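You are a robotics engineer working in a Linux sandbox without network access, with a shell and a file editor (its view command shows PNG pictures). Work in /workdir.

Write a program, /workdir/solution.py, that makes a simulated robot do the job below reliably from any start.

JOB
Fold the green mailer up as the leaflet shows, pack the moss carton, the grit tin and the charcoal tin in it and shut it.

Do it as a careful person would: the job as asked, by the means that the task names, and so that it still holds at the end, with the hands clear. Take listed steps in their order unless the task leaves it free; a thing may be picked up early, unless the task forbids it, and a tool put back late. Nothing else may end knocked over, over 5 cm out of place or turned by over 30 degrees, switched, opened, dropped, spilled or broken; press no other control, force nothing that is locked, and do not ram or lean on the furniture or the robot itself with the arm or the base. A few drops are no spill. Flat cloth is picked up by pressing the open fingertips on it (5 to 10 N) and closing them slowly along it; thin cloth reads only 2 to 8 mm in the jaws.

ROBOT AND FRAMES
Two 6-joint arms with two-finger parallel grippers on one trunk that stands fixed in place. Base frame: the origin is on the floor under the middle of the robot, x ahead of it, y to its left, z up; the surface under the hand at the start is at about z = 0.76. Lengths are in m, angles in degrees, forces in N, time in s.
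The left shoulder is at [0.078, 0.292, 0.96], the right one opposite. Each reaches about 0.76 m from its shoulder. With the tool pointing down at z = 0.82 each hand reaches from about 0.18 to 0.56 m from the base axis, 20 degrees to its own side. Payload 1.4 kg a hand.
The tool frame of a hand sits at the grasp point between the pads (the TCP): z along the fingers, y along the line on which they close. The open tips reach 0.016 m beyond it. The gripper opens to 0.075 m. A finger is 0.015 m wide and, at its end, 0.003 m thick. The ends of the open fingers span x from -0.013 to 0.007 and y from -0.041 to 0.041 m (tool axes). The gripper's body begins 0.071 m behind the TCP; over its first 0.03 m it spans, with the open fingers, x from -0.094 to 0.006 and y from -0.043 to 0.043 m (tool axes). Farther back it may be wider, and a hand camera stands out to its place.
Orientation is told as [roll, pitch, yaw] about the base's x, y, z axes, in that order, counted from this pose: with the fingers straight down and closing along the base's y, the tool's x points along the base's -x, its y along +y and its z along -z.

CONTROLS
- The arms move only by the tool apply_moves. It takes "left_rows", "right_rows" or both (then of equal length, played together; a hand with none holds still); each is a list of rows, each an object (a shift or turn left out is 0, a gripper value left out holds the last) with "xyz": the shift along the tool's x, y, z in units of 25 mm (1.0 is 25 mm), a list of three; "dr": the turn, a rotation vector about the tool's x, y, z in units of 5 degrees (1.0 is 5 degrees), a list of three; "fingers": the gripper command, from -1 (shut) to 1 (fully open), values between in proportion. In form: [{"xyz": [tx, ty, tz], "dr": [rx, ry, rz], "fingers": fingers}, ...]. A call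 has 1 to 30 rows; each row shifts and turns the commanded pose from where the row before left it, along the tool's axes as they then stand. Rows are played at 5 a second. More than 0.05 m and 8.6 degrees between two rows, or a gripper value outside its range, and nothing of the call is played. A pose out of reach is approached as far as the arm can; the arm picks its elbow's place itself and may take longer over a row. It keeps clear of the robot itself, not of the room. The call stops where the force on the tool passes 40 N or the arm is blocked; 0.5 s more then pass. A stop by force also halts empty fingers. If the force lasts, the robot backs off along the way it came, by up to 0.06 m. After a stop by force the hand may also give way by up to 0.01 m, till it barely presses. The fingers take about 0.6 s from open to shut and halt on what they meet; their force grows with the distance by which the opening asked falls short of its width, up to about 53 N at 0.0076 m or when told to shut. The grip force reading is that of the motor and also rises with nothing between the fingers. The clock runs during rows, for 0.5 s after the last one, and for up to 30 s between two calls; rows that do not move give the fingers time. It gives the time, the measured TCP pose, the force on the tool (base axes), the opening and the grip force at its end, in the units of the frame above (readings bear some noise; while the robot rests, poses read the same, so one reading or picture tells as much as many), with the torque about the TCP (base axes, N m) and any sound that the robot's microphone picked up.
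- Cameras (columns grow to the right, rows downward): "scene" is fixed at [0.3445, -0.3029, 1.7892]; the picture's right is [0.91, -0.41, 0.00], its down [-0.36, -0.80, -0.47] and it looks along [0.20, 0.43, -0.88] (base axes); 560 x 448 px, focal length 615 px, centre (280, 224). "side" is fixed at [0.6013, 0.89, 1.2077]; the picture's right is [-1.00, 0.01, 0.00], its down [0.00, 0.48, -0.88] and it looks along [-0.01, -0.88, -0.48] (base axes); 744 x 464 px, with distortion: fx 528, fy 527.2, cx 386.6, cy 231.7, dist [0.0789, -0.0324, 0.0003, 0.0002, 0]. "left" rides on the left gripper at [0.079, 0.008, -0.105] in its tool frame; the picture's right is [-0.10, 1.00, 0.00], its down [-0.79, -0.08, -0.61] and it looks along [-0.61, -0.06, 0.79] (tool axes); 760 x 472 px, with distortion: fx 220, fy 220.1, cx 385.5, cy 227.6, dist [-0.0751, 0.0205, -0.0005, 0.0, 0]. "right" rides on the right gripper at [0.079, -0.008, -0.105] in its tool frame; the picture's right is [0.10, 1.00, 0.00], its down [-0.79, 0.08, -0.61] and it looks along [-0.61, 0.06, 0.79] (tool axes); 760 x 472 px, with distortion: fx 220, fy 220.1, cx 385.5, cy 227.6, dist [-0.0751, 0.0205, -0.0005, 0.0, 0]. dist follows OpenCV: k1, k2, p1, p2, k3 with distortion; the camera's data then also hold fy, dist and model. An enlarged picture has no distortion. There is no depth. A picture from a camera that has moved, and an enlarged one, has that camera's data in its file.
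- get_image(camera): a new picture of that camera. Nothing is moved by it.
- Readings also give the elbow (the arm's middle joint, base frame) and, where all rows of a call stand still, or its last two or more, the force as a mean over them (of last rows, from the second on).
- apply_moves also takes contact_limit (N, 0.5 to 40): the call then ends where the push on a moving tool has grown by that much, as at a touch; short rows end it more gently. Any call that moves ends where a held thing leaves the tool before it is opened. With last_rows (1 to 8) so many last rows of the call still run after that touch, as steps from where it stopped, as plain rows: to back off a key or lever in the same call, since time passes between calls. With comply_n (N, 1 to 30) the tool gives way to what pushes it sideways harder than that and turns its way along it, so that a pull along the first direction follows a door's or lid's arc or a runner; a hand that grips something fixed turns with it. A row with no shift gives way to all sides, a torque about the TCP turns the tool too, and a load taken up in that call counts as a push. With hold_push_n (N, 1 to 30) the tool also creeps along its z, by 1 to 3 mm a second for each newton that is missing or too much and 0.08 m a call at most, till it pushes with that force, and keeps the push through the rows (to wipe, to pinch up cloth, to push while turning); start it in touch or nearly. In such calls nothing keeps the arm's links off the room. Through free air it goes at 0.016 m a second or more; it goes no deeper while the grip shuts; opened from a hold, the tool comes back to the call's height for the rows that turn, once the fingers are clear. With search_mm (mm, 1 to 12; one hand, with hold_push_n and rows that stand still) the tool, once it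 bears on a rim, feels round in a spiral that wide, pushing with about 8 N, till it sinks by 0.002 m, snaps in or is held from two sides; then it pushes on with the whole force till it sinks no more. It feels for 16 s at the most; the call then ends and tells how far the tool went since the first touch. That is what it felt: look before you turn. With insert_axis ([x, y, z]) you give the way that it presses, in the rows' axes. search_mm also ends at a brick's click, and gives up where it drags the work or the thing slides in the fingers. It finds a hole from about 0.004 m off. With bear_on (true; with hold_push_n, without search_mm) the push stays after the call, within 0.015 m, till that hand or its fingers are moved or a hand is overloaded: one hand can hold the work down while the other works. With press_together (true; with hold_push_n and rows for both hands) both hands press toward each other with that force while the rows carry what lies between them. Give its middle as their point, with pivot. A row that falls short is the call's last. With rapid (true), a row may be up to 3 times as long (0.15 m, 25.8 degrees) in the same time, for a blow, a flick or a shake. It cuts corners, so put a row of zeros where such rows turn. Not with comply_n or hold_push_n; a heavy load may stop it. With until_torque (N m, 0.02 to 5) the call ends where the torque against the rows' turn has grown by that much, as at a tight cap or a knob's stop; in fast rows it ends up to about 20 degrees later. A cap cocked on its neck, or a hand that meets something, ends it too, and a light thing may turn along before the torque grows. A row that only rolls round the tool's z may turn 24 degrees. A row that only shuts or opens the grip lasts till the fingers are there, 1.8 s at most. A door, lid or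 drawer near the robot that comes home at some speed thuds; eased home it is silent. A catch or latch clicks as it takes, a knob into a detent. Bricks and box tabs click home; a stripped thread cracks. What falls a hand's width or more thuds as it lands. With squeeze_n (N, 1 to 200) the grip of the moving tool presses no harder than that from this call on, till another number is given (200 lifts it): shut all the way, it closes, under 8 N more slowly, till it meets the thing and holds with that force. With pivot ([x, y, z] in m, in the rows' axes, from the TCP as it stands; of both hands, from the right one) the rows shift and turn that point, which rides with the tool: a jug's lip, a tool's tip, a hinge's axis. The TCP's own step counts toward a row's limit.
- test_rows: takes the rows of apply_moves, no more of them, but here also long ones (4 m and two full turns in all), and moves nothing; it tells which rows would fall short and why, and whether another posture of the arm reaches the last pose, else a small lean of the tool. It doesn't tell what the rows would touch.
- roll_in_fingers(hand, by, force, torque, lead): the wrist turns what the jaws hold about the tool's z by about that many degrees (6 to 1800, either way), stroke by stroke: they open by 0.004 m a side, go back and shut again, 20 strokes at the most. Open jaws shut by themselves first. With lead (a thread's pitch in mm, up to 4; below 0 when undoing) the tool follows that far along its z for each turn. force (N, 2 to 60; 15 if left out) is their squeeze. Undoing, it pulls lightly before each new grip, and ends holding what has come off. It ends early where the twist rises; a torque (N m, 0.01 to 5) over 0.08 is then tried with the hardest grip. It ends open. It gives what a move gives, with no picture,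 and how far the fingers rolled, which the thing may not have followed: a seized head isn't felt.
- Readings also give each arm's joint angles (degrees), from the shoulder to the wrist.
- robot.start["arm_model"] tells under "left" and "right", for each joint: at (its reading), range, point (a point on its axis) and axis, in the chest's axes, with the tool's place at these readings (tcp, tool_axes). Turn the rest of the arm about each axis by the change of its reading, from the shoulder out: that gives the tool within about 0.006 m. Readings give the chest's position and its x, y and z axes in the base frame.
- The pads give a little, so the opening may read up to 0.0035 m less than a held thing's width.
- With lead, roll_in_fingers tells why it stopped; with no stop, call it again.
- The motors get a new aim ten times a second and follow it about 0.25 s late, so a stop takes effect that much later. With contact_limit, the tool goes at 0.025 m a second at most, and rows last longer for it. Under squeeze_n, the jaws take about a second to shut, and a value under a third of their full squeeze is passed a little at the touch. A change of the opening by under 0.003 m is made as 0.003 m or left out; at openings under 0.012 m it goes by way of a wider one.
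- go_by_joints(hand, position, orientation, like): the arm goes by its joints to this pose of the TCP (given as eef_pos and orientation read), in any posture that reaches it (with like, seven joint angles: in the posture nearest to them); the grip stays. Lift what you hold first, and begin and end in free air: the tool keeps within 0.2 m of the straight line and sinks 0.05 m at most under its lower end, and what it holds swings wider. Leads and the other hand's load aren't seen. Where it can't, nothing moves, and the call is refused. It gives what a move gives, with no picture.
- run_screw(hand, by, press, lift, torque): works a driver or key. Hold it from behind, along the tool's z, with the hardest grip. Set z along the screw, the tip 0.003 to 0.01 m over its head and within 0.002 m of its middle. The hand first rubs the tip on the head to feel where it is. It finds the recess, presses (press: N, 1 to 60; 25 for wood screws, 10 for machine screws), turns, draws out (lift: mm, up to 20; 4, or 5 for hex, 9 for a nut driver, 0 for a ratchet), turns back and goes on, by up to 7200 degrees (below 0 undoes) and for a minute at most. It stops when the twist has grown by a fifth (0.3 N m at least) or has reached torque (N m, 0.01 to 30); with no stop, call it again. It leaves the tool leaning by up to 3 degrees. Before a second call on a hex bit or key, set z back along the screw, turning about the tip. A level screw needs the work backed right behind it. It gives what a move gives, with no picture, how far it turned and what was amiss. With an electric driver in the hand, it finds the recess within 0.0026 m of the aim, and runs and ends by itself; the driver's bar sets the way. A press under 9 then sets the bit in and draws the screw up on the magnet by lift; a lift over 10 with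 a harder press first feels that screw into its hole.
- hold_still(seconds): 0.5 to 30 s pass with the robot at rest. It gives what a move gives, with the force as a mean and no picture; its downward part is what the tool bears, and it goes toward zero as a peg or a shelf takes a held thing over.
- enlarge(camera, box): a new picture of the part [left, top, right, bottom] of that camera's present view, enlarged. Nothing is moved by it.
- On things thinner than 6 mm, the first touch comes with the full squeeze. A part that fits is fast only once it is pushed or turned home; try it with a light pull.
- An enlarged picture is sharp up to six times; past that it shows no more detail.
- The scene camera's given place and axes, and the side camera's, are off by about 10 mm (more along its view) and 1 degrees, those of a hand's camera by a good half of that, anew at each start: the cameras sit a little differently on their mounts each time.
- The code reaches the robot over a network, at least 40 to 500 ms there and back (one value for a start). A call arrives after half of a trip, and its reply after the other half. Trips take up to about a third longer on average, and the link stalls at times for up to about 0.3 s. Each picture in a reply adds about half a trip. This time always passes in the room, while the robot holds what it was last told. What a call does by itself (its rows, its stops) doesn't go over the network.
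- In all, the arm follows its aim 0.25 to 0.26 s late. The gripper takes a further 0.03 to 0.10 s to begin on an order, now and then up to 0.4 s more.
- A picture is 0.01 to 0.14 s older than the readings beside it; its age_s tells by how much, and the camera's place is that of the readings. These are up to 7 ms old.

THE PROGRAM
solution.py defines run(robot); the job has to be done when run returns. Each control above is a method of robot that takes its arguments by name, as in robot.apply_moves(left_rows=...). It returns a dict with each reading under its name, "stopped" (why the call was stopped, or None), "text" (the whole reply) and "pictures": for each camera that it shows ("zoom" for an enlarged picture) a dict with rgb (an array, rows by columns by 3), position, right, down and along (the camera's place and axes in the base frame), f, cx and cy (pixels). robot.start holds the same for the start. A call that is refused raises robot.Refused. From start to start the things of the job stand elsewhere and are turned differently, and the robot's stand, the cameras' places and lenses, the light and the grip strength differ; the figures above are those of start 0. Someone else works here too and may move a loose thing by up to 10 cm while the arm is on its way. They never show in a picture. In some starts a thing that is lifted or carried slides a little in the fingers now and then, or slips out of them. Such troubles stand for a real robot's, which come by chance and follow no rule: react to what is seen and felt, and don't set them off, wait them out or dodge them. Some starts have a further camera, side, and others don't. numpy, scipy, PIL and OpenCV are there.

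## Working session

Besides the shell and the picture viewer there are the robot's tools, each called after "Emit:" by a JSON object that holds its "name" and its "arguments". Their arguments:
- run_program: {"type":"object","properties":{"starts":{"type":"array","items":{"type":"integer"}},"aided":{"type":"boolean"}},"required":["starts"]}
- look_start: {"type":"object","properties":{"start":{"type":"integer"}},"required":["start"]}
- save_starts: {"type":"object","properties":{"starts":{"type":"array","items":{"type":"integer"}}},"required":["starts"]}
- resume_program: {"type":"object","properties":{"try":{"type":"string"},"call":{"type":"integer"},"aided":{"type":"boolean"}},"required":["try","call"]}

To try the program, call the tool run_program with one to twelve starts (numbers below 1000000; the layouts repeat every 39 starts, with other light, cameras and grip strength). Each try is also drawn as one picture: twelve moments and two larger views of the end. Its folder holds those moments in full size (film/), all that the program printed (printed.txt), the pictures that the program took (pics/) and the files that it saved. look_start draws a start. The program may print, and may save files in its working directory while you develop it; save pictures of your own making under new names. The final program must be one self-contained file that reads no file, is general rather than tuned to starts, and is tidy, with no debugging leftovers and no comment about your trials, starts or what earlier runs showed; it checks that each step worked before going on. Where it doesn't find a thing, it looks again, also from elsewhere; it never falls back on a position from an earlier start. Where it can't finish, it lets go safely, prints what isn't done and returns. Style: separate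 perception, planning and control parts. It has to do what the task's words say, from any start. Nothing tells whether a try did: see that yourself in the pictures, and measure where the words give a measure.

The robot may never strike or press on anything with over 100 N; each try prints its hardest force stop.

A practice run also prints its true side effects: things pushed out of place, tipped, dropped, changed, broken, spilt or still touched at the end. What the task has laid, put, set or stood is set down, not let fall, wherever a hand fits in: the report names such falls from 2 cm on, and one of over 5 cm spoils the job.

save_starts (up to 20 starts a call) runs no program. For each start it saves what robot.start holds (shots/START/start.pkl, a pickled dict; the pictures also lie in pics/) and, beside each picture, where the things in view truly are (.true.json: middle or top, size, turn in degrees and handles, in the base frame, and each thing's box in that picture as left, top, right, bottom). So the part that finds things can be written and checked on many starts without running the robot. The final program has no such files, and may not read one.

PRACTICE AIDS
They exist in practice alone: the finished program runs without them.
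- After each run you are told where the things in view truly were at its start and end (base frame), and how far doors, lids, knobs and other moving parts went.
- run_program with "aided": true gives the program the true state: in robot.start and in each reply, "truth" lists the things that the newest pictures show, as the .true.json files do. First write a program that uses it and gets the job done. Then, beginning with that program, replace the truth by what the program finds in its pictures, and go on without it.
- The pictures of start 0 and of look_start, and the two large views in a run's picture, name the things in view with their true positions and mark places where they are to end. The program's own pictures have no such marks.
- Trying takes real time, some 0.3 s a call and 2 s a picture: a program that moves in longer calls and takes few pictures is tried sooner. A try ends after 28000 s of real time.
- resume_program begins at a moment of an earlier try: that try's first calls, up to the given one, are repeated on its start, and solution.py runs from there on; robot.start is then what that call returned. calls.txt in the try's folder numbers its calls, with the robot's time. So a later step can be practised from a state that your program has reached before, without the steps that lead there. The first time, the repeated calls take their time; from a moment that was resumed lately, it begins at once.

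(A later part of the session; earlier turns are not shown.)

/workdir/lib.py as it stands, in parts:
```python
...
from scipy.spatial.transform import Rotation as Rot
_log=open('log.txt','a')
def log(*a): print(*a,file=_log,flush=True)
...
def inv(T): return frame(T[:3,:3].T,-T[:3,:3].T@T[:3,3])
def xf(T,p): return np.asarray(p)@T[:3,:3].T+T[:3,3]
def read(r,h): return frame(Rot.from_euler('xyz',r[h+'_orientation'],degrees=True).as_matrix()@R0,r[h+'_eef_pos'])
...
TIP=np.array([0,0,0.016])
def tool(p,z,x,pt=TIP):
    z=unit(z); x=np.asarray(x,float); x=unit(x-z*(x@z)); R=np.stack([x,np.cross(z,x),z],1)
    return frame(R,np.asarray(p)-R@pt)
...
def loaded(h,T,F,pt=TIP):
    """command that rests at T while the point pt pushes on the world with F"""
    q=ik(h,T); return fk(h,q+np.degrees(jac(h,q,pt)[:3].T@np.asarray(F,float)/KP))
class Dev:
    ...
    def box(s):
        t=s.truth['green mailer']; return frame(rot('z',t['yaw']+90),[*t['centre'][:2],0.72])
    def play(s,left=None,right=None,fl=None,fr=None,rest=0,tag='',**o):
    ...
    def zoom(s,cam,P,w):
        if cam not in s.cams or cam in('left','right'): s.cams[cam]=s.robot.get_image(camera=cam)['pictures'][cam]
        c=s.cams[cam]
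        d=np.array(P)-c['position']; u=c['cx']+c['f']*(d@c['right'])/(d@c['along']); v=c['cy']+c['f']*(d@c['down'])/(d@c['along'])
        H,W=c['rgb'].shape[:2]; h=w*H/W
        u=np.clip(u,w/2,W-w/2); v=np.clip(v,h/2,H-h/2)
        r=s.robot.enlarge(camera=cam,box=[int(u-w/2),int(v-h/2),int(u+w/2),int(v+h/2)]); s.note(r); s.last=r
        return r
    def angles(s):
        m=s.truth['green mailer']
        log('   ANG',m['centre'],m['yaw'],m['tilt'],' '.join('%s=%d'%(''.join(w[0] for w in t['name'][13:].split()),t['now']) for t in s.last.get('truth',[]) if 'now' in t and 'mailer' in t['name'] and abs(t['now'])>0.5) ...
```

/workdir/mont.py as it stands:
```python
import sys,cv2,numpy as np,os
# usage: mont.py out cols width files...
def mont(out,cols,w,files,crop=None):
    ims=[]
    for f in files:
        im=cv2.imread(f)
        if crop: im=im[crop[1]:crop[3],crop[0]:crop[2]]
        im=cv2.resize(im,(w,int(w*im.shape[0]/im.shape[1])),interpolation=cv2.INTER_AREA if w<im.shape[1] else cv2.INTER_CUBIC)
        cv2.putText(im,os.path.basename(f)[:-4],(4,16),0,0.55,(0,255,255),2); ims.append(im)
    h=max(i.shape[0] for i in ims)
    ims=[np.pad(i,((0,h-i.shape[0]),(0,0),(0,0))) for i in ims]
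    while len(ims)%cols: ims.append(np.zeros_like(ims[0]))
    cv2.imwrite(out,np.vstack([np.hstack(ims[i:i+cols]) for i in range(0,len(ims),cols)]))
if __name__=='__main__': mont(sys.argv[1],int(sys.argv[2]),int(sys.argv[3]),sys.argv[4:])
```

Emit:
{"name": "run_program", "arguments": {"starts": [22], "aided": true}}

```text
start 22: the program ran to its end; ended at 57 s after 33 calls; force stops 0; side effects: refill is still touched; picture: runs/011_start22/film.png
truly, at the start (base frame, m): green mailer middle [0.377, 0.072, 0.721], turned -94.0 degrees; moss carton middle [0.384, -0.323, 0.736], turned 15.0 degrees; green mailer inside top [0.381, 0.072, 0.723], turned -94.0 degrees; grit tin middle [0.359, -0.245, 0.735], turned 23.0 degrees; charcoal tin middle [0.409, -0.401, 0.736], turned 22.0 degrees; green mailer right front ear middle [0.281, -0.036, 0.721], turned to -0.0 degrees (shut 90.0, open 0.0); green mailer front wall middle [0.288, 0.079, 0.721], turned to 0.0 degrees (shut 90.0, open 0.0); goods tray middle [0.384, -0.323, 0.725], turned 18.0 degrees; green mailer right outer wall middle [0.368, -0.054, 0.721], turned to -0.0 degrees (shut 90.0, open 0.0); green mailer right wall top middle [0.365, -0.089, 0.721], turned to 0.0 degrees (shut 90.0, open 0.0); green mailer right inner wall middle [0.362, -0.124, 0.721], turned to 0.0 degrees (shut 90.0, open 0.0); green mailer right back ear middle [0.456, -0.049, 0.721], turned to 0.0 degrees (shut 90.0, open 0.0); green mailer left front ear middle [0.298, 0.193, 0.721], turned to -0.0 degrees (shut 90.0, open 0.0); green mailer back wall middle [0.466, 0.065, 0.721], turned to -0.0 degrees (shut 90.0, open 0.0); green mailer left outer wall middle [0.386, 0.198, 0.721], turned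 to -0.0 degrees (shut 90.0, open 0.0); green mailer left wall top middle [0.389, 0.234, 0.721], turned to 0.0 degrees (shut 90.0, open 0.0)
truly, at the end (base frame, m): green mailer middle [0.38, 0.072, 0.721], turned -96.0 degrees; moss carton middle [0.384, -0.323, 0.736], turned 15.0 degrees; green mailer inside top [0.384, 0.072, 0.723], turned -96.0 degrees; grit tin middle [0.359, -0.245, 0.735], turned 23.0 degrees; charcoal tin middle [0.409, -0.401, 0.736], turned 22.0 degrees; green mailer back wall middle [0.469, 0.063, 0.721], turned to 0.0 degrees (shut 90.0, open 0.0); green mailer front wall middle [0.292, 0.081, 0.722], turned to 1.1 degrees (shut 90.0, open 0.0); green mailer left front ear middle [0.305, 0.196, 0.722], turned to -0.0 degrees (shut 90.0, open 0.0); green mailer right outer wall middle [0.367, -0.053, 0.722], turned to 0.1 degrees (shut 90.0, open 0.0); green mailer right back ear middle [0.455, -0.051, 0.722], turned to 0.0 degrees (shut 90.0, open 0.0); green mailer right wall top middle [0.364, -0.089, 0.722], turned to -0.0 degrees (shut 90.0, open 0.0); green mailer right front ear middle [0.281, -0.033, 0.722], turned to 0.0 degrees (shut 90.0, open 0.0); green mailer left outer wall middle [0.393, 0.198, 0.722], turned to 0.0 degrees (shut 90.0, open 0.0); green mailer left back ear middle [0.479, 0.178, 0.722], turned to 0.0 degrees (shut 90.0, open 0.0); green mailer lid middle [0.556, 0.054, 0.722], turned to -0.0 degrees (shut 90.0, open 0.0); green mailer right inner wall middle [0.36, -0.124, 0.722], turned to -0.0 degrees (shut 90.0, open 0.0)
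truly, parts that move: green mailer right front ear turns from 90 (shut) to 0 (open) degrees: -0 at the start, -0 to -0 on the way, 0 at the end; green mailer front wall turns from 90 (shut) to 0 (open) degrees: 0 at the start, 0 to 1.2 on the way, 1.1 at the end; green mailer right outer wall turns from 90 (shut) to 0 (open) degrees: -0 at the start, -0 to 0.1 on the way, 0.1 at the end; green mailer right wall top turns from 90 (shut) to 0 (open) degrees: 0 at the start, 0 to 0 on the way, -0 at the end; green mailer right inner wall turns from 90 (shut) to 0 (open) degrees: 0 at the start, 0 to 0 on the way, -0 at the end; green mailer right back ear turns from 90 (shut) to 0 (open) degrees: 0 at the start, 0 to 0 on the way, 0 at the end; green mailer left front ear turns from 90 (shut) to 0 (open) degrees: -0 at the start, -0 to -0 on the way, -0 at the end; green mailer back wall turns from 90 (shut) to 0 (open) degrees: -0 at the start, -0 to -0 on the way, 0 at the end
```

```bash
cd /workdir; ./pr | cut -c1-170; d=$(ls -d runs/* | tail -1); python3 mont.py v/a.png 5 360 $d/pics/*zoom.png
```

```text
runs/011_start22
           4.2 l tip [-129.3   59.8   31.9] err [ 0.7 -0.2  1.9] 0.2 deg F [0.8 1.  0.8] op 0.0
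           4.2 r tip [ 25.1 -26.8  61.1] err [ 0.1 -1.8  1.1] 0.7 deg F [-0.8 -1.4  0.1] op 0.0
           6.6 r tip [ 26.2 -24.7   3.5] err [1.2 0.3 3.5] 0.5 deg F [-0.6 -0.7  1.3] op 0.0
           9.2 r tip [ 25.5 -27.9   0.6] err [39.6 50.1 49.9] 12.5 deg F [-0.3 -0.5 14.5] op 0.0
L         11.0 l tip [-1.295e+02  6.000e+01 -1.000e-01] err [ 0.5 -0.   1.9] 0.2 deg F [-0.4  0.   3.6] op 0.0
   ANG [0.377, 0.072, 0.721] -94.0 0 
x1        12.4 l tip [-1.255e+02  6.060e+01 -1.000e-01] err [-8.6  3.1 -1.2] 1.7 deg F [-2.2  0.1  0.2] op 0.0
x3        13.6 l tip [-124.5   60.4    0.4] err [-23.5   8.7  -5.4] 5.0 deg F [-4.1 -0.1  0.2] op 0.0
x6        14.8 l tip [-120.6   61.8    0.8] err [-43.2  18.5 -13.6] 9.3 deg F [-5.6  0.9  0.6] op 0.0
   ANG [0.379, 0.072, 0.721] -95.0 0 
a5        16.2 l tip [-90.3  44.8  15.1] err [-11.4   3.1  -6.2] 2.5 deg F [-1.2 -0.6 -2.4] op 0.0
   ANG [0.38, 0.072, 0.721] -96.0 0 fw=1
a10       17.5 l tip [-83.1  40.4  25.3] err [-2.5 -0.2 -1.7] 0.5 deg F [-0.5  0.2 -1.2] op 0.0
   ANG [0.38, 0.072, 0.721] -96.0 0 fw=1
a20       18.9 l tip [-81.8  42.5  36.1] err [-1.8  0.7 -1.5] 0.3 deg F [-0.5 -0.7 -1.4] op 0.0
   ANG [0.38, 0.072, 0.721] -96.0 0 fw=1
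a30       20.3 l tip [-80.1  44.3  45.2] err [-1.5  0.8 -1.8] 0.3 deg F [-1.1 -0.5 -1.4] op 0.0
   ANG [0.38, 0.072, 0.721] -96.0 0 fw=1
a45       21.7 l tip [-77.2  47.6  56.4] err [-1.9  0.9 -1.8] 0.3 deg F [-0.2 -0.4 -1.3] op 0.0
   ANG [0.38, 0.072, 0.721] -96.0 0 fw=1
a60       23.1 l tip [-71.9  51.   64.3] err [-1.   0.7 -1.1] 0.2 deg F [-1.   0.3 -0.2] op 0.0
   ANG [0.38, 0.072, 0.721] -96.0 0 fw=1
off       24.8 l tip [-140.    55.9   40.2] err [-0.   0.9  0.2] 0.2 deg F [-0.  -0.1 -0.5] op 0.0
   ANG [0.38, 0.072, 0.721] -96.0 0 fw=1
push      27.6 l tip [-66.1  57.4  26.3] err [-1.1 -0.2  1.3] 0.2 deg F [-2.4  0.9  0.9] op 0.0
   ANG [0.38, 0.072, 0.721] -96.0 0 fw=1
off       30.2 l tip [-131.2   55.4   33.9] err [-1.2  0.1 -1.1] 0.6 deg F [ 2.2 -0.8 -1.1] op 0.0
   ANG [0.38, 0.072, 0.721] -96.0 0 fw=1
push      33.1 l tip [-45.3  57.9  25.6] err [-0.3 -0.4  0.6] 0.2 deg F [-2.2  0.6  1.1] op 0.0
   ANG [0.38, 0.072, 0.721] -96.0 0 fw=1
off       36.1 l tip [-130.8   55.3   34.4] err [-0.8  0.  -0.6] 0.6 deg F [ 1.2 -0.4 -0.6] op 0.0
   ANG [0.38, 0.072, 0.721] -96.0 0 fw=1
   ANG [0.38, 0.072, 0.721] -96.0 0 fw=1
```

View /workdir/v/a.png

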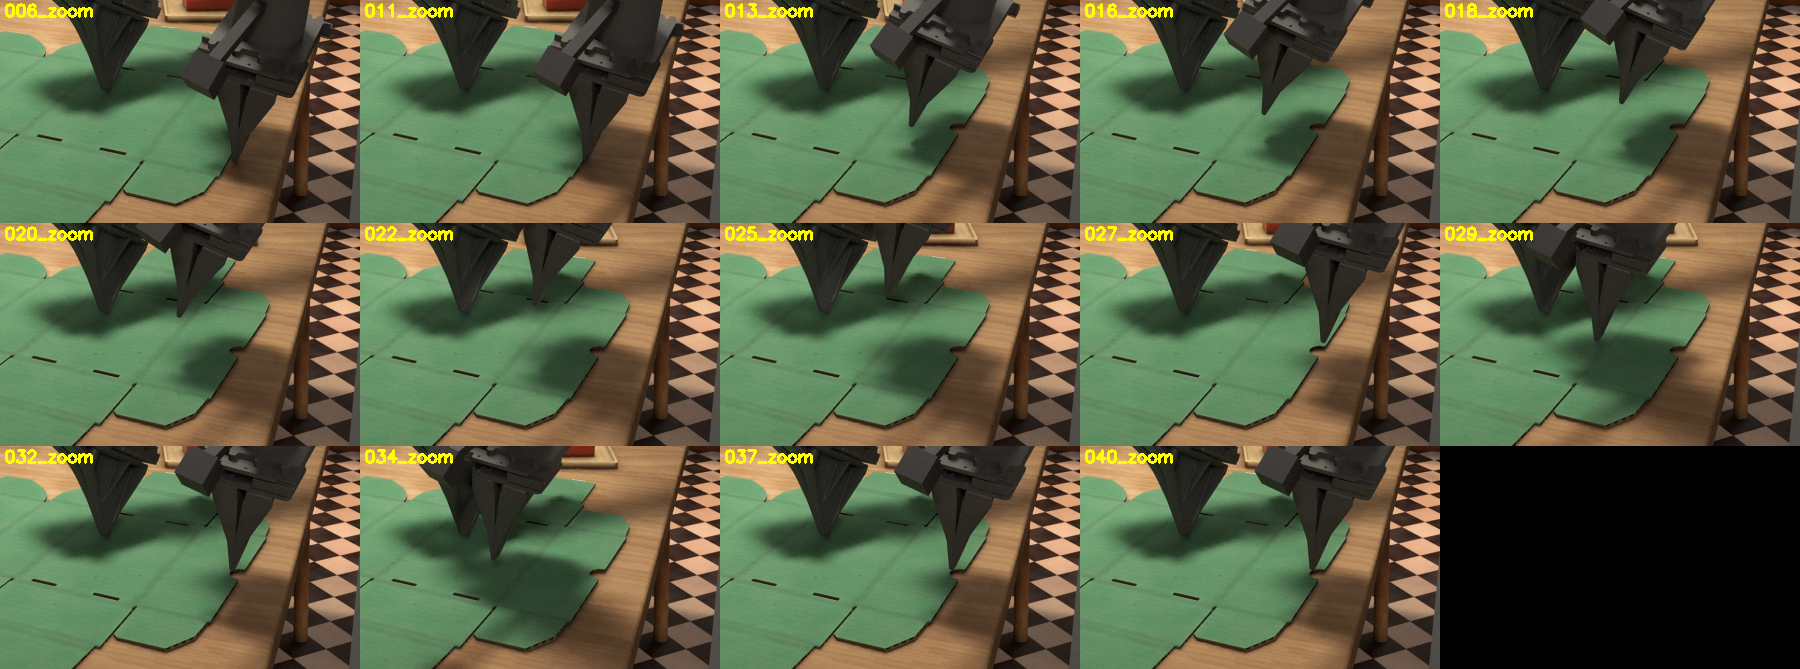

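```bash
cd /workdir; sed -i 's/^_log=open/np.set_printoptions(suppress=True)\n_log=open/' lib.py; cat > exp.py <<'E'
def run(robot):
    d=Dev(robot); B=d.box()
    T=lambda p,z,x,pt=TIP: d.box()@tool(np.array(p)/1000,z,x,pt)
    W=lambda F: B[:3,:3]@np.array(F,float)
    zr=[0.1,0.3,-1]; xr=[-0.5,-1,0]
    d.play(right=[T([0,-25,60],zr,xr)],left=[T([0,200,150],[0,0,-1],[-1,0,0])],fl=1,fr=-1,rest=2)
    d.play(right=[T([0,-25,0],zr,xr)],rest=2,step=0.01)
    d.play(right=[loaded('right',read(d.r,'right'),[0,0,-15])],rest=2,step=0.01)
    def look(p): d.zoom('left',xf(B,np.array(p)/1000),150); d.angles()
    import lib_dummy if False else None
E
cat > exp.py <<'E'
def run(robot):
    d=Dev(robot); B=d.box()
    T=lambda p,z,x,pt=TIP: B@tool(np.array(p)/1000,z,x,pt)
    W=lambda F: B[:3,:3]@np.array(F,float)
    zr=[0.1,0.3,-1]; xr=[-0.5,-1,0]
    d.play(right=[T([0,-25,60],zr,xr)],left=[T([0,200,150],[0,0,-1],[-1,0,0])],fl=1,fr=-1,rest=2)
    d.play(right=[T([0,-25,0],zr,xr)],rest=2,step=0.01)
    d.play(right=[loaded('right',read(d.r,'right'),[0,0,-15])],rest=2,step=0.01)
    pt=np.array([0,0.0405,0.016])
    def look():
        p=xf(read(d.r,'left'),pt); d.zoom('left',p,130); d.angles(); log('     pt',np.round(1000*xf(inv(B),p),1))
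    for u,v,tilt in ((0,227,55),(-85,142,40)):
        z=[0,-np.sin(np.radians(tilt)),-np.cos(np.radians(tilt))]; x=[-1,0,0]
        P=lambda vv,h: T([u,vv,h],z,x,pt)
        d.play(left=[P(v+12,80),P(v+12,10)],rest=2)
        d.play(left=[P(v+12,-8)],rest=3,step=0.005,tag='touch'); look()
        h0=1000*xf(inv(B)@read(d.r,'left'),pt)[2]
        for f in (1,3,6):
            d.play(left=[loaded('left',P(v,h0),W([0,-f,-1.5]),pt)],rest=2,tag='x%d'%f,step=0.005); look()
        for h,fz in ((0,1),(2,1),(5,1),(10,1),(20,1)):
            d.play(left=[loaded('left',P(v-h/5,h0+h),W([0,-5,fz]),pt)],rest=2,tag='h%d'%h,step=0.002); look()
        d.play(left=[P(v+20,30),P(v+20,80)],rest=2); look()
E
./mk
```

```text
(no output)
```

Emit:
{"name": "run_program", "arguments": {"starts": [22], "aided": true}}

```text
start 22: the program ran to its end; ended at 58 s after 65 calls; force stops 1, the hardest at 40 N; side effects: none; picture: runs/012_start22/film.png
truly, at the start (base frame, m): green mailer middle [0.377, 0.072, 0.721], turned -94.0 degrees; moss carton middle [0.384, -0.323, 0.736], turned 15.0 degrees; green mailer inside top [0.381, 0.072, 0.723], turned -94.0 degrees; grit tin middle [0.359, -0.245, 0.735], turned 23.0 degrees; charcoal tin middle [0.409, -0.401, 0.736], turned 22.0 degrees; green mailer right front ear middle [0.281, -0.036, 0.721], turned to -0.0 degrees (shut 90.0, open 0.0); green mailer front wall middle [0.288, 0.079, 0.721], turned to 0.0 degrees (shut 90.0, open 0.0); goods tray middle [0.384, -0.323, 0.725], turned 18.0 degrees; green mailer right outer wall middle [0.368, -0.054, 0.721], turned to -0.0 degrees (shut 90.0, open 0.0); green mailer right wall top middle [0.365, -0.089, 0.721], turned to 0.0 degrees (shut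 90.0, open 0.0); green mailer right inner wall middle [0.362, -0.124, 0.721], turned to 0.0 degrees (shut 90.0, open 0.0); green mailer right back ear middle [0.456, -0.049, 0.721], turned to 0.0 degrees (shut 90.0, open 0.0); green mailer left front ear middle [0.298, 0.193, 0.721], turned to -0.0 degrees (shut 90.0, open 0.0); green mailer back wall middle [0.466, 0.065, 0.721], turned to -0.0 degrees (shut 90.0, open 0.0); green mailer left outer wall middle [0.386, 0.198, 0.721], turned to -0.0 degrees (shut 90.0, open 0.0); green mailer left wall top middle [0.389, 0.234, 0.721], turned to 0.0 degrees (shut 90.0, open 0.0)
truly, at the end (base frame, m): green mailer middle [0.377, 0.072, 0.722], turned -94.0 degrees; moss carton middle [0.384, -0.323, 0.736], turned 15.0 degrees; green mailer inside top [0.381, 0.072, 0.723], turned -94.0 degrees; grit tin middle [0.359, -0.245, 0.735], turned 23.0 degrees; charcoal tin middle [0.409, -0.401, 0.736], turned 22.0 degrees; green mailer front wall middle [0.289, 0.079, 0.722], turned to 0.0 degrees (shut 90.0, open 0.0); green mailer back wall middle [0.466, 0.066, 0.722], turned to -0.0 degrees (shut 90.0, open 0.0); green mailer right outer wall middle [0.368, -0.053, 0.722], turned to 0.0 degrees (shut 90.0, open 0.0); green mailer left front ear middle [0.299, 0.194, 0.722], turned to -0.0 degrees (shut 90.0, open 0.0); green mailer right front ear middle [0.281, -0.036, 0.722], turned to 0.0 degrees (shut 90.0, open 0.0); green mailer right back ear middle [0.456, -0.049, 0.722], turned to 0.0 degrees (shut 90.0, open 0.0); green mailer right wall top middle [0.365, -0.089, 0.722], turned to -0.0 degrees (shut 90.0, open 0.0); green mailer left outer wall middle [0.387, 0.198, 0.722], turned to 0.0 degrees (shut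 90.0, open 0.0); green mailer left wall top middle [0.389, 0.234, 0.722], turned to -0.0 degrees (shut 90.0, open 0.0); green mailer left inner wall middle [0.392, 0.269, 0.722], turned to -0.0 degrees (shut 90.0, open 0.0); green mailer left back ear middle [0.473, 0.181, 0.722], turned to 0.0 degrees (shut 90.0, open 0.0)
truly, parts that move: green mailer right front ear turns from 90 (shut) to 0 (open) degrees: -0 at the start, -0 to -0 on the way, 0 at the end; green mailer front wall turns from 90 (shut) to 0 (open) degrees: 0 at the start, 0 to 0 on the way, 0 at the end; green mailer right outer wall turns from 90 (shut) to 0 (open) degrees: -0 at the start, -0 to -0 on the way, 0 at the end; green mailer right wall top turns from 90 (shut) to 0 (open) degrees: 0 at the start, 0 to 0 on the way, -0 at the end; green mailer right inner wall turns from 90 (shut) to 0 (open) degrees: 0 at the start, 0 to 0 on the way, 0 at the end; green mailer right back ear turns from 90 (shut) to 0 (open) degrees: 0 at the start, 0 to 0 on the way, 0 at the end; green mailer left front ear turns from 90 (shut) to 0 (open) degrees: -0 at the start, -0 to -0 on the way, -0 at the end; green mailer back wall turns from 90 (shut) to 0 (open) degrees: -0 at the start, -0 to -0 on the way, -0 at the end
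```

```bash
cd /workdir; ./pr | cut -c1-150 | sed -e 's/tip.*deg//' | paste -sd' ' | sed -e 's/\(pt \[[^]]*\]\)/\1\n/g' | tr -s ' '; d=$(ls -d runs/* | tail -1); python3 mont.py v/a.png 5 360 $d/pics/*zoom.png
```

```text
runs/012_start22 3.8 l F [-0.3 0.1 -0.1] op 0.075 3.8 r F [-3. -4.2 0.2] op 0.0 6.0 r F [ 0.2 -0. 1.2] op 0.0 8.4 r F [-0.5 -1. 14.9] op 0.0 STOP stopped in row 11 (left hand): the arm was blocked; the commanded pose is now the measured one 11.1 l F [ 2.9 1.7 -1.1] op 0.075 TXT the left forearm leant on something, up to 27 N TXT stops so far: 1 TXT stopped in row 11 (left hand): the arm was blocked; the commanded pose is now the measured one STOP stopped in row 15 (left hand): the arm was blocked (forearm on something outside); the commanded pose is now the measured one touch 14.6 l F [3. 1.2 0.3] op 0.075 TXT the left forearm leant on something, up to 31 N TXT stops so far: 2 TXT stopped in row 15 (left hand): the arm was blocked (forearm on something outside); the commanded pose is now the measured one ANG [0.377, 0.073, 0.722] -94.0 0 pt [ 21.8 242.6 76.4]
 x1 16.9 l F [2.2 1.4 1.5] op 0.075 TXT the left forearm leant on something, up to 6 N TXT stops so far: 2 ANG [0.377, 0.073, 0.722] -94.0 0 pt [ 19.1 238.2 70.9]
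 x3 18.6 l F [2.2 2.2 1. ] op 0.075 TXT the left forearm leant on something, up to 7 N TXT stops so far: 2 ANG [0.377, 0.073, 0.722] -94.0 0 pt [ 17.9 233. 74.3]
 x6 20.5 l F [1.2 2. 1.7] op 0.075 TXT the left forearm leant on something, up to 10 N TXT stops so far: 2 ANG [0.377, 0.073, 0.722] -94.0 0 pt [ 17.8 223.1 81. ]
 h0 22.7 l F [-0.1 -0.6 1.4] op 0.075 TXT the left forearm leant on something, up to 6 N TXT stops so far: 2 ANG [0.377, 0.073, 0.722] -94.0 0 pt [ 11.8 217.4 87.1]
 h2 24.4 l F [0.2 0.4 0.8] op 0.075 TXT the left forearm leant on something, up to 7 N TXT stops so far: 2 ANG [0.377, 0.073, 0.722] -94.0 0 pt [ 6.2 212.6 90. ]
 h5 26.1 l F [1.7 0.4 0.8] op 0.075 TXT stops so far: 2 ANG [0.377, 0.073, 0.722] -94.0 0 pt [ 6.2 212.4 89.9]
 h10 28.1 l F [ 2.1 1.5 -0.3] op 0.075 TXT stops so far: 2 ANG [0.377, 0.073, 0.722] -94.0 0 pt [ 1.1 209. 92.1]
 h20 30.6 l F [ 1.4 1.4 -1.6] op 0.075 TXT stops so far: 2 ANG [0.377, 0.073, 0.722] -94.0 0 pt [ -4. 205.5 100.2]
 33.1 l F [-1.1 -6.2 1.6] op 0.075 TXT the left forearm leant on something, up to 29 N TXT stops so far: 2 ANG [0.377, 0.073, 0.722] -94.0 0 pt [ -6.4 225.1 90.6]
 36.1 l F [-0.4 0.5 1.1] op 0.075 TXT the left forearm leant on something, up to 13 N TXT stops so far: 2 touch 38.1 l F [-1.9 3.8 13.6] op 0.0745 TXT stops so far: 2 ANG [0.377, 0.073, 0.722] -94.0 0 pt [-83.8 156.9 1.4]
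 x1 40.2 l F [ 1. 9.7 11.6] op 0.075 TXT stops so far: 2 ANG [0.377, 0.073, 0.722] -94.0 0 pt [-84.1 155.5 1.4]
 x3 42.0 l F [ 0.2 10.4 10.6] op 0.075 TXT stops so far: 2 ANG [0.377, 0.073, 0.722] -94.0 0 pt [-84.2 155. 1.7]
 STOP stopped in row 2 (left hand): the force on the tool passed its limit at 40 N (the readings are from after the stop); the commanded pose is now th x6 43.3 l F [ 0.2 -0.3 -0.4] op 0.075 TXT stops so far: 3, the hardest at 40 N TXT stopped in row 2 (left hand): the force on the tool passed its limit at 40 N (the readings are from after the stop); the commanded pose is now ANG [0.377, 0.073, 0.722] -94.0 0 pt [-84.7 155.5 2. ]
 h0 47.8 l F [-0.4 -0.2 0.4] op 0.075 TXT stops so far: 3, the hardest at 40 N ANG [0.377, 0.072, 0.722] -94.0 0 pt [-87.9 121.4 11. ]
 h2 49.5 l F [ 0.8 0.2 -1.2] op 0.075 TXT stops so far: 3, the hardest at 40 N ANG [0.377, 0.072, 0.722] -94.0 0 pt [-88.3 121.3 11.2]
 h5 51.3 l F [ 1.1 0.6 -1.3] op 0.075 TXT stops so far: 3, the hardest at 40 N ANG [0.377, 0.072, 0.722] -94.0 0 pt [-87.6 120.7 14.3]
 h10 53.2 l F [ 0.7 0.9 -1.2] op 0.075 TXT stops so far: 3, the hardest at 40 N ANG [0.377, 0.072, 0.722] -94.0 0 pt [-87.3 119.5 19.4]
 h20 55.8 l F [ 1.1 0.7 -1. ] op 0.075 TXT stops so far: 3, the hardest at 40 N ANG [0.377, 0.072, 0.722] -94.0 0 pt [-88.2 117.6 29. ]
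 57.9 l F [-0.1 -0.8 -1.3] op 0.075 TXT stops so far: 3, the hardest at 40 N ANG [0.377, 0.072, 0.722] -94.0 0 pt [-86.5 158.9 78.4]
```

View /workdir/v/a.png

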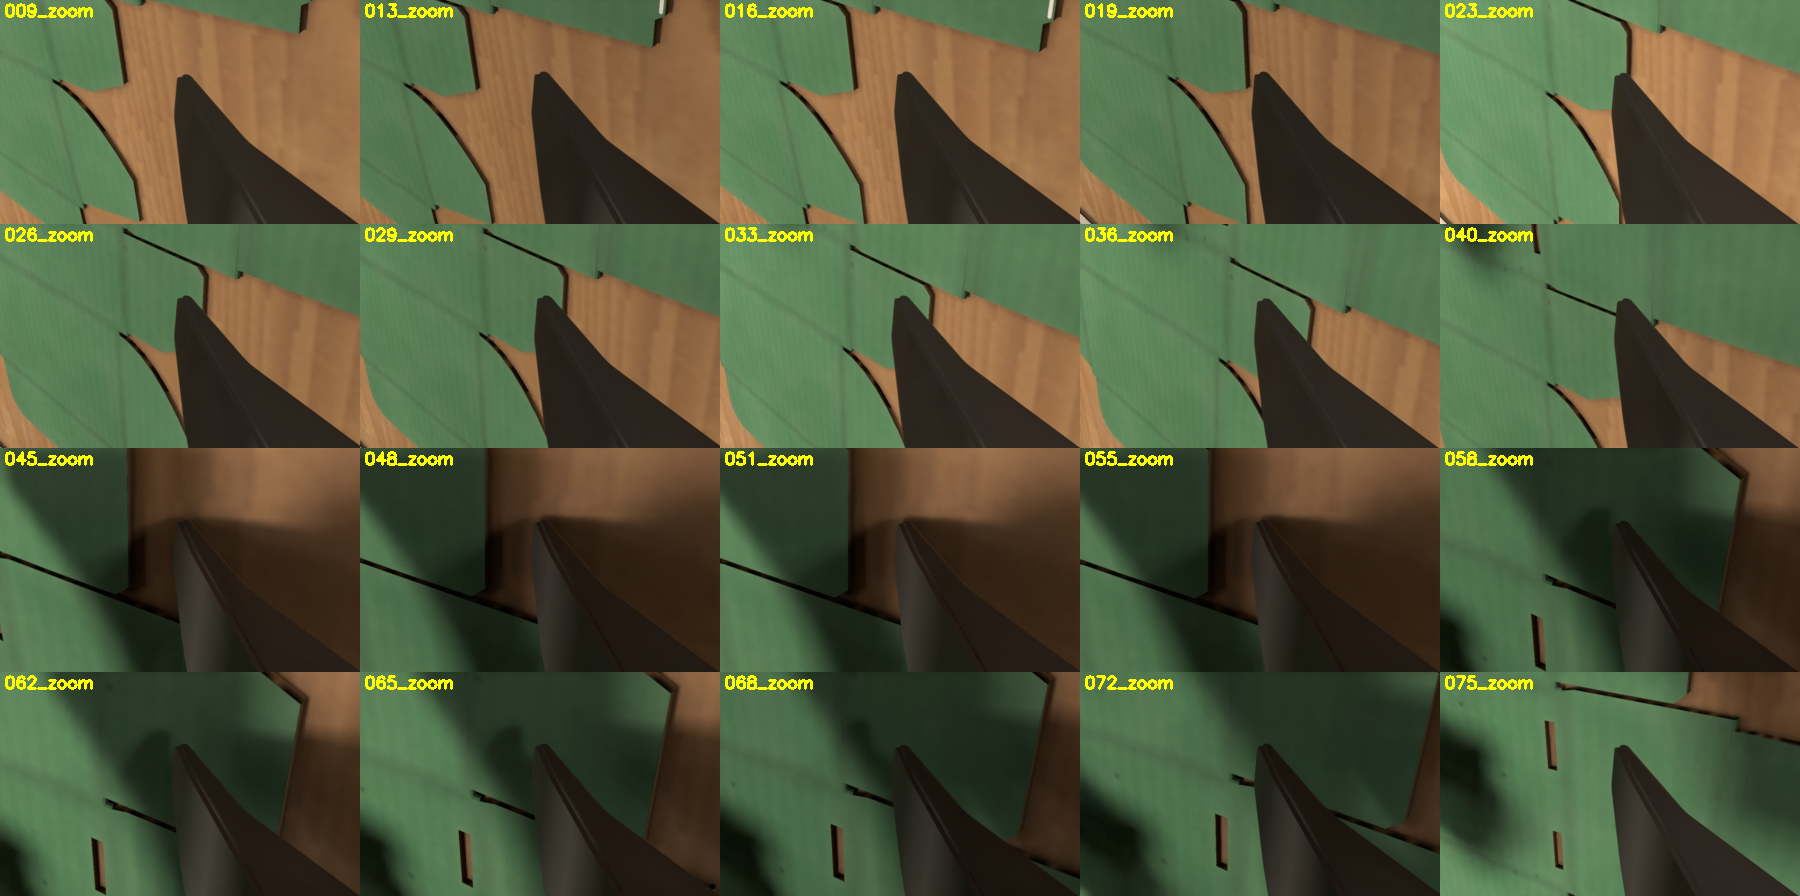

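```bash
cd /workdir; cat > t7.py <<'E'
import json,glob,numpy as np,cv2,pickle
names={}
for s in range(25):
    for f in glob.glob(f'shots/{s}/pics/*.true.json'):
        for t in json.load(open(f))['things']:
            if 'mailer' not in t['name']: names.setdefault(t['name'],{})[s]=t
for n in names: print(n,len(names[n]),end='; ')
print()
print({s:t['centre'][:2] for s,t in names['plant guide card'].items()})
print([ (s,t['centre'],t['size'],t['yaw']) for s,t in names['goods tray'].items()][:2])
def rect(c,z,res=0.003):
    u=np.arange(1.15,-0.15,-res); v=np.arange(0.85,-0.75,-res); V,U=np.meshgrid(v,u); P=np.stack([U,V,np.full_like(U,z)],-1)
    D=P-c['position']; zz=D@c['along']; x=(D@c['right'])/zz; y=(D@c['down'])/zz
    if 'dist' in c:
        r2=x*x+y*y; k=1+c['dist'][0]*r2+c['dist'][1]*r2*r2; x=x*k;y=y*k; x[r2>4]=99
    x[zz<0]=99
    w=cv2.remap(c['rgb'][:,:,::-1].copy(),(c['cx']+c['f']*x).astype('f4'),(c['cy']+c['f']*y).astype('f4'),1)
    for a in np.arange(-0.1,1.15,0.1):
        for b in np.arange(-0.7,0.85,0.1): cv2.circle(w,(int((0.85-b)/res),int((1.15-a)/res)),2 if abs(a)>.01 and abs(b)>.01 else 4,(255,255,0),-1)
    return w
L=lambda s,c: pickle.load(open(f'shots/{s}/start.pkl','rb'))['pictures'][c]
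cv2.imwrite('v/a.png',np.vstack([np.hstack([rect(L(18,'scene'),.72),rect(L(18,'scene'),.9),rect(L(0,'scene'),.9)]),np.hstack([rect(L(0,'scene'),.72),rect(L(15,'scene'),.72),rect(L(15,'left'),.9)])]))
E
python3 t7.py
```

```text
moss carton 25; grit tin 25; charcoal tin 25; plant guide card 5; clip jar lid 3; paper napkin 4; long tweezers 3; clip jar 2; planting stick 2; crumpled paper towel 2; clip jar clip 4; plastic beaker 1; marble pebble 1; goods tray 14; 
{0: [0.374, -0.631], 13: [0.224, -0.631], 15: [0.174, -0.631], 16: [0.274, -0.681], 24: [0.274, -0.681]}
[(1, [0.368, -0.283, 0.725], [0.115, 0.26, 0.01], 97.0), (4, [0.441, -0.302, 0.725], [0.115, 0.26, 0.01], 112.0)]
```

View /workdir/v/a.png

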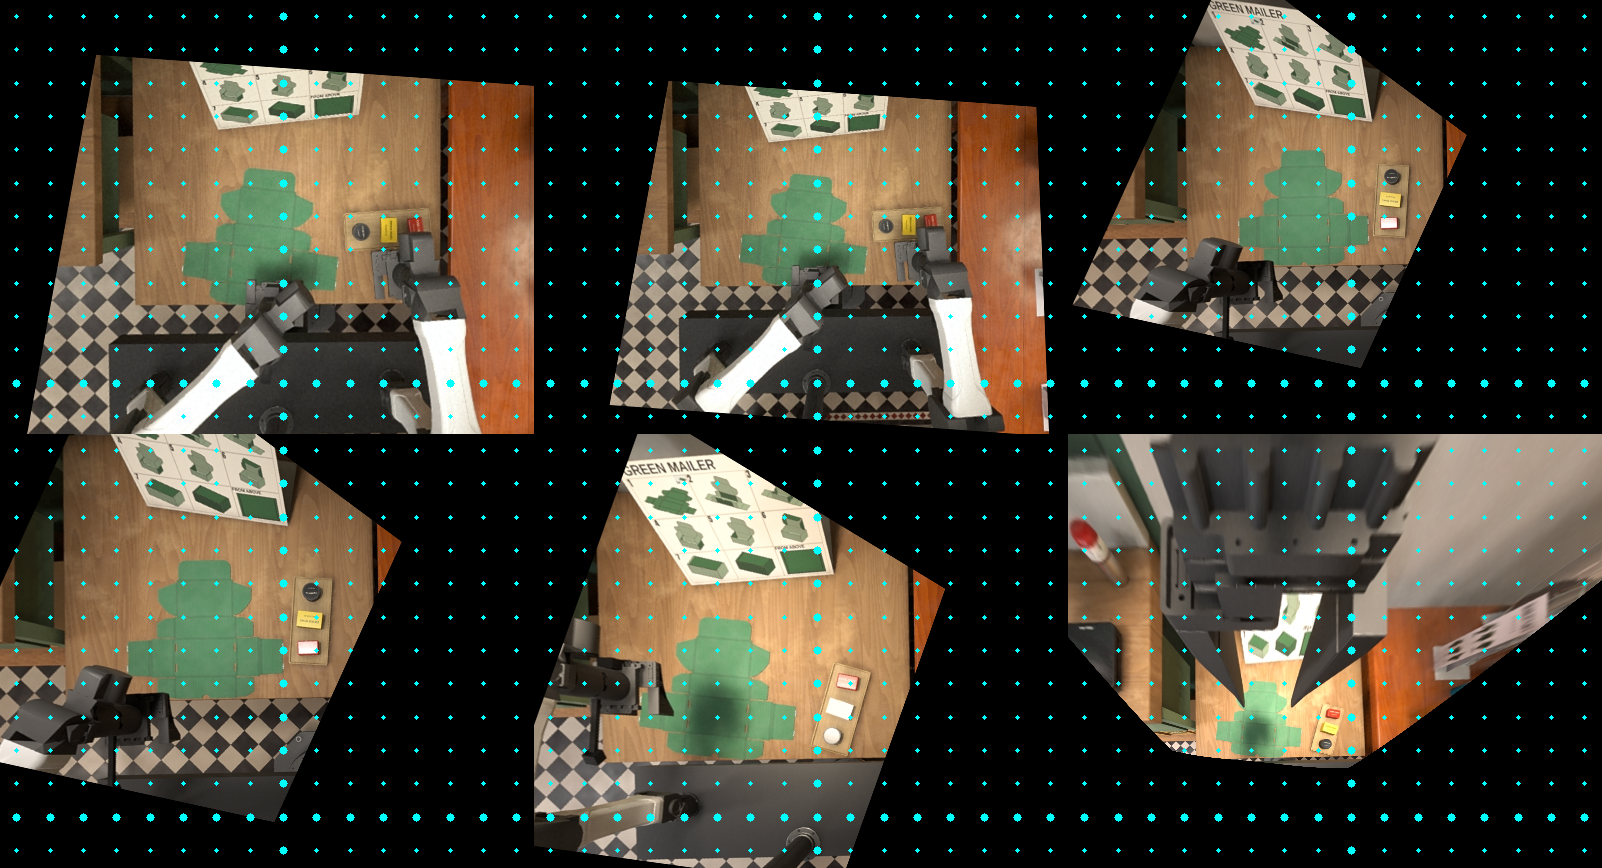

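```bash
cd /workdir
cat > exp.py <<'E'
def run(robot):
    d=Dev(robot); B=d.box()
    T=lambda p,z,x,pt=TIP: B@tool(np.array(p)/1000,z,x,pt)
    W=lambda F: B[:3,:3]@np.array(F,float)
    zr=[0.35,0.45,-1]; xr=[-0.5,-1,0]
    d.play(right=[T([25,0,60],zr,xr)],left=[T([-100,100,150],[0,0,-1],[-1,1,0])],fl=-0.5,fr=-1,rest=2)
    d.play(right=[T([25,0,0],zr,xr)],rest=2,step=0.01)
    d.play(right=[loaded('right',read(d.r,'right'),[-3,0,-18])],rest=2,step=0.01)
    pt=np.array([0,-(0.0094+0.003),0.016])
    def look():
        p=xf(read(d.r,'left'),pt); d.zoom('left',p,110); d.angles(); log('     pt',np.round(1000*xf(inv(B),p),1))
    for u,v,tilt in ((-120,30,18),):
        z=[np.sin(np.radians(tilt)),0,-np.cos(np.radians(tilt))]; x=[0,1,0]
        P=lambda uu,h: T([uu,v,h],z,x,pt)
        log(P(0,0)[:3,1])
        d.play(left=[P(u-14,60),P(u-14,10)],rest=2)
        d.play(left=[P(u-14,-5)],rest=3,step=0.005,tag='touch'); look()
        h0=1000*xf(inv(B)@read(d.r,'left'),pt)[2]
        for f in (0,2,5,9):
            d.play(left=[loaded('left',P(u-4,h0),W([f,0,-0.5]),pt)],rest=2,tag='x%d'%f,step=0.005); look()
        u=1000*xf(inv(B)@read(d.r,'left'),pt)[0]
        for h,fz in ((0,1),(0,3),(2,3),(5,3),(10,3),(20,3)):
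            d.play(left=[loaded('left',P(u+h/5,h0+h),W([9,0,fz]),pt)],rest=2,tag='h%d'%h,step=0.002); look()
        d.play(left=[P(u-20,30),P(u-20,80)],rest=2); look()
E
./mk; cat > pp <<'E'
#!/bin/bash
./pr | cut -c1-150 | grep -v "stops so far" | sed -e 's/tip.*deg//' | paste -sd' ' | sed -e 's/\(pt \[[^]]*\]\)/\1\n/g' | tr -s ' '; d=$(ls -d runs/* | tail -1); python3 mont.py v/a.png ${1:-6} ${2:-280} $d/pics/*zoom.png
E
chmod +x pp
```

```text
(no output)
```

Emit:
{"name": "run_program", "arguments": {"starts": [9], "aided": true}}

```text
start 9: the program ran to its end; ended at 44 s after 41 calls; force stops 0; side effects: refill is still touched; picture: runs/013_start9/film.png
truly, at the start (base frame, m): green mailer middle [0.448, 0.122, 0.721], turned -91.0 degrees; moss carton middle [0.462, -0.236, 0.736], turned 67.0 degrees; green mailer inside top [0.452, 0.122, 0.723], turned -91.0 degrees; grit tin middle [0.385, -0.208, 0.735], turned 75.0 degrees; charcoal tin middle [0.539, -0.264, 0.736], turned 74.0 degrees; green mailer right front ear middle [0.358, 0.009, 0.721], turned to -0.0 degrees (shut 90.0, open 0.0); green mailer front wall middle [0.359, 0.124, 0.721], turned to 0.0 degrees (shut 90.0, open 0.0); green mailer right outer wall middle [0.445, -0.004, 0.721], turned to -0.0 degrees (shut 90.0, open 0.0); green mailer right wall top middle [0.445, -0.039, 0.721], turned to 0.0 degrees (shut 90.0, open 0.0); green mailer right inner wall middle [0.444, -0.075, 0.721], turned to 0.0 degrees (shut 90.0, open 0.0); green mailer left front ear middle [0.363, 0.239, 0.721], turned to -0.0 degrees (shut 90.0, open 0.0); green mailer right back ear middle [0.533, 0.005, 0.721], turned to 0.0 degrees (shut 90.0, open 0.0); green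 mailer back wall middle [0.537, 0.12, 0.721], turned to -0.0 degrees (shut 90.0, open 0.0); green mailer left outer wall middle [0.451, 0.248, 0.721], turned to -0.0 degrees (shut 90.0, open 0.0); green mailer left wall top middle [0.452, 0.284, 0.721], turned to 0.0 degrees (shut 90.0, open 0.0); goods tray middle [0.462, -0.236, 0.725], turned 70.0 degrees
truly, at the end (base frame, m): green mailer middle [0.428, 0.111, 0.721], turned -92.0 degrees; moss carton middle [0.462, -0.236, 0.736], turned 67.0 degrees; green mailer inside top [0.432, 0.111, 0.723], turned -92.0 degrees; grit tin middle [0.385, -0.208, 0.735], turned 75.0 degrees; charcoal tin middle [0.539, -0.264, 0.736], turned 74.0 degrees; green mailer right outer wall middle [0.424, -0.015, 0.721], turned to 0.0 degrees (shut 90.0, open 0.0); green mailer front wall middle [0.339, 0.114, 0.722], turned to 0.1 degrees (shut 90.0, open 0.0); green mailer right front ear middle [0.336, -0.001, 0.722], turned to 0.0 degrees (shut 90.0, open 0.0); green mailer right wall top middle [0.422, -0.051, 0.722], turned to -0.0 degrees (shut 90.0, open 0.0); green mailer right back ear middle [0.512, -0.007, 0.721], turned to 0.0 degrees (shut 90.0, open 0.0); green mailer back wall middle [0.517, 0.108, 0.722], turned to -0.0 degrees (shut 90.0, open 0.0); green mailer right inner wall middle [0.421, -0.086, 0.722], turned to -0.0 degrees (shut 90.0, open 0.0); green mailer left front ear middle [0.344, 0.229, 0.722], turned to 0.0 degrees (shut 90.0, open 0.0); green mailer left outer wall middle [0.432, 0.237, 0.722], turned to 0.0 degrees (shut 90.0, open 0.0); green mailer left back ear middle [0.52, 0.223, 0.722], turned to 0.0 degrees (shut 90.0, open 0.0); green mailer right lid wing middle [0.601, -0.001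, 0.722], turned to 0.0 degrees (shut 90.0, open 0.0)
truly, parts that move: green mailer right front ear turns from 90 (shut) to 0 (open) degrees: -0 at the start, -0 to -0 on the way, 0 at the end; green mailer front wall turns from 90 (shut) to 0 (open) degrees: 0 at the start, 0 to 0.1 on the way, 0.1 at the end; green mailer right outer wall turns from 90 (shut) to 0 (open) degrees: -0 at the start, -0 to -0 on the way, 0 at the end; green mailer right wall top turns from 90 (shut) to 0 (open) degrees: 0 at the start, 0 to 0 on the way, -0 at the end; green mailer right inner wall turns from 90 (shut) to 0 (open) degrees: 0 at the start, 0 to 0 on the way, -0 at the end; green mailer left front ear turns from 90 (shut) to 0 (open) degrees: -0 at the start, -0 to -0 on the way, 0 at the end; green mailer right back ear turns from 90 (shut) to 0 (open) degrees: 0 at the start, 0 to 0 on the way, 0 at the end; green mailer back wall turns from 90 (shut) to 0 (open) degrees: -0 at the start, -0 to -0 on the way, -0 at the end
```

```bash
cd /workdir; ./pp
```

```text
runs/013_start9 3.2 l F [ 0.9 -1.4 0. ] op 0.019 3.2 r F [ 6.2 4.8 -1.1] op 0.0 TXT right hand out of reach, approached as far as the arm can: row 13 (row 13: the arm would meet the other arm; short by 0.006 m and 1.0 degrees) 5.5 r F [-1.3 -1. 1. ] op 0.0 9.7 r F [4.7 3. 9.5] op 0.0 [ 0.95091167 -0.01659822 0.30901699] 11.5 l F [4.4 5.4 1. ] op 0.019 TXT left hand out of reach, approached as far as the arm can: row 6 (row 6: the arm would meet the other arm; short by 0.016 m and 6.0 degrees) TXT the left forearm leant on something, up to 10 N touch 12.2 l F [4.2 4.7 0.5] op 0.019 TXT left hand out of reach, approached as far as the arm can: row 1 (row 1: the arm would meet the other arm; short by 0.004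 m and 0.0 degrees) TXT the left forearm leant on something, up to 10 N ANG [0.429, 0.111, 0.721] -92.0 0 pt [-106.5 54.6 91.1]
 x0 17.4 l F [-0.7 -0. -1.6] op 0.019 TXT the left forearm leant on something, up to 11 N ANG [0.429, 0.111, 0.721] -92.0 0 pt [-113.6 54.5 176.3]
 x2 19.1 l F [-1.5 0.2 -0.3] op 0.019 ANG [0.429, 0.111, 0.721] -92.0 0 pt [-100.9 52.1 181.9]
 x5 21.3 l F [-0.8 0. -0.9] op 0.019 ANG [0.429, 0.111, 0.721] -92.0 0 pt [-81. 49.9 188.9]
 x9 23.6 l F [-3.3 2.4 -1.1] op 0.019 ANG [0.428, 0.111, 0.721] -92.0 0 pt [-61.4 54.2 199.8]
 h0 32.6 l F [-2.3 0.5 -0.6] op 0.019 ANG [0.428, 0.111, 0.721] -92.0 0 pt [ 16.9 64.6 206.8]
 h0 34.5 l F [-0.3 -0.3 -0.2] op 0.019 ANG [0.428, 0.111, 0.721] -92.0 0 pt [ 22. 64.2 212. ]
 h2 35.9 l F [-2.6 1.3 -1.5] op 0.019 ANG [0.428, 0.111, 0.721] -92.0 0 pt [ 22.9 65.1 213.3]
 h5 37.4 l F [-1.5 0.4 -1.8] op 0.019 ANG [0.428, 0.111, 0.721] -92.0 0 pt [ 23.8 65.4 215.6]
 h10 39.2 l F [-1. 0.1 -1.1] op 0.019 ANG [0.428, 0.111, 0.721] -92.0 0 pt [ 24.1 66.6 219.6]
 h20 41.4 l F [-2.2 0.4 -2.1] op 0.019 ANG [0.428, 0.111, 0.721] -92.0 0 pt [ 26.4 67.4 229.9]
 43.4 l F [-2. 8.6 16.4] op 0.0179 TXT left hand out of reach, approached as far as the arm can: row 6 (row 6: the arm would meet the other arm; short by 0.005 m and 1.0 degrees) TXT the right forearm leant on something, up to 17 N ANG [0.428, 0.111, 0.721] -92.0 0 pt [-12.1 54.1 172.6]
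```

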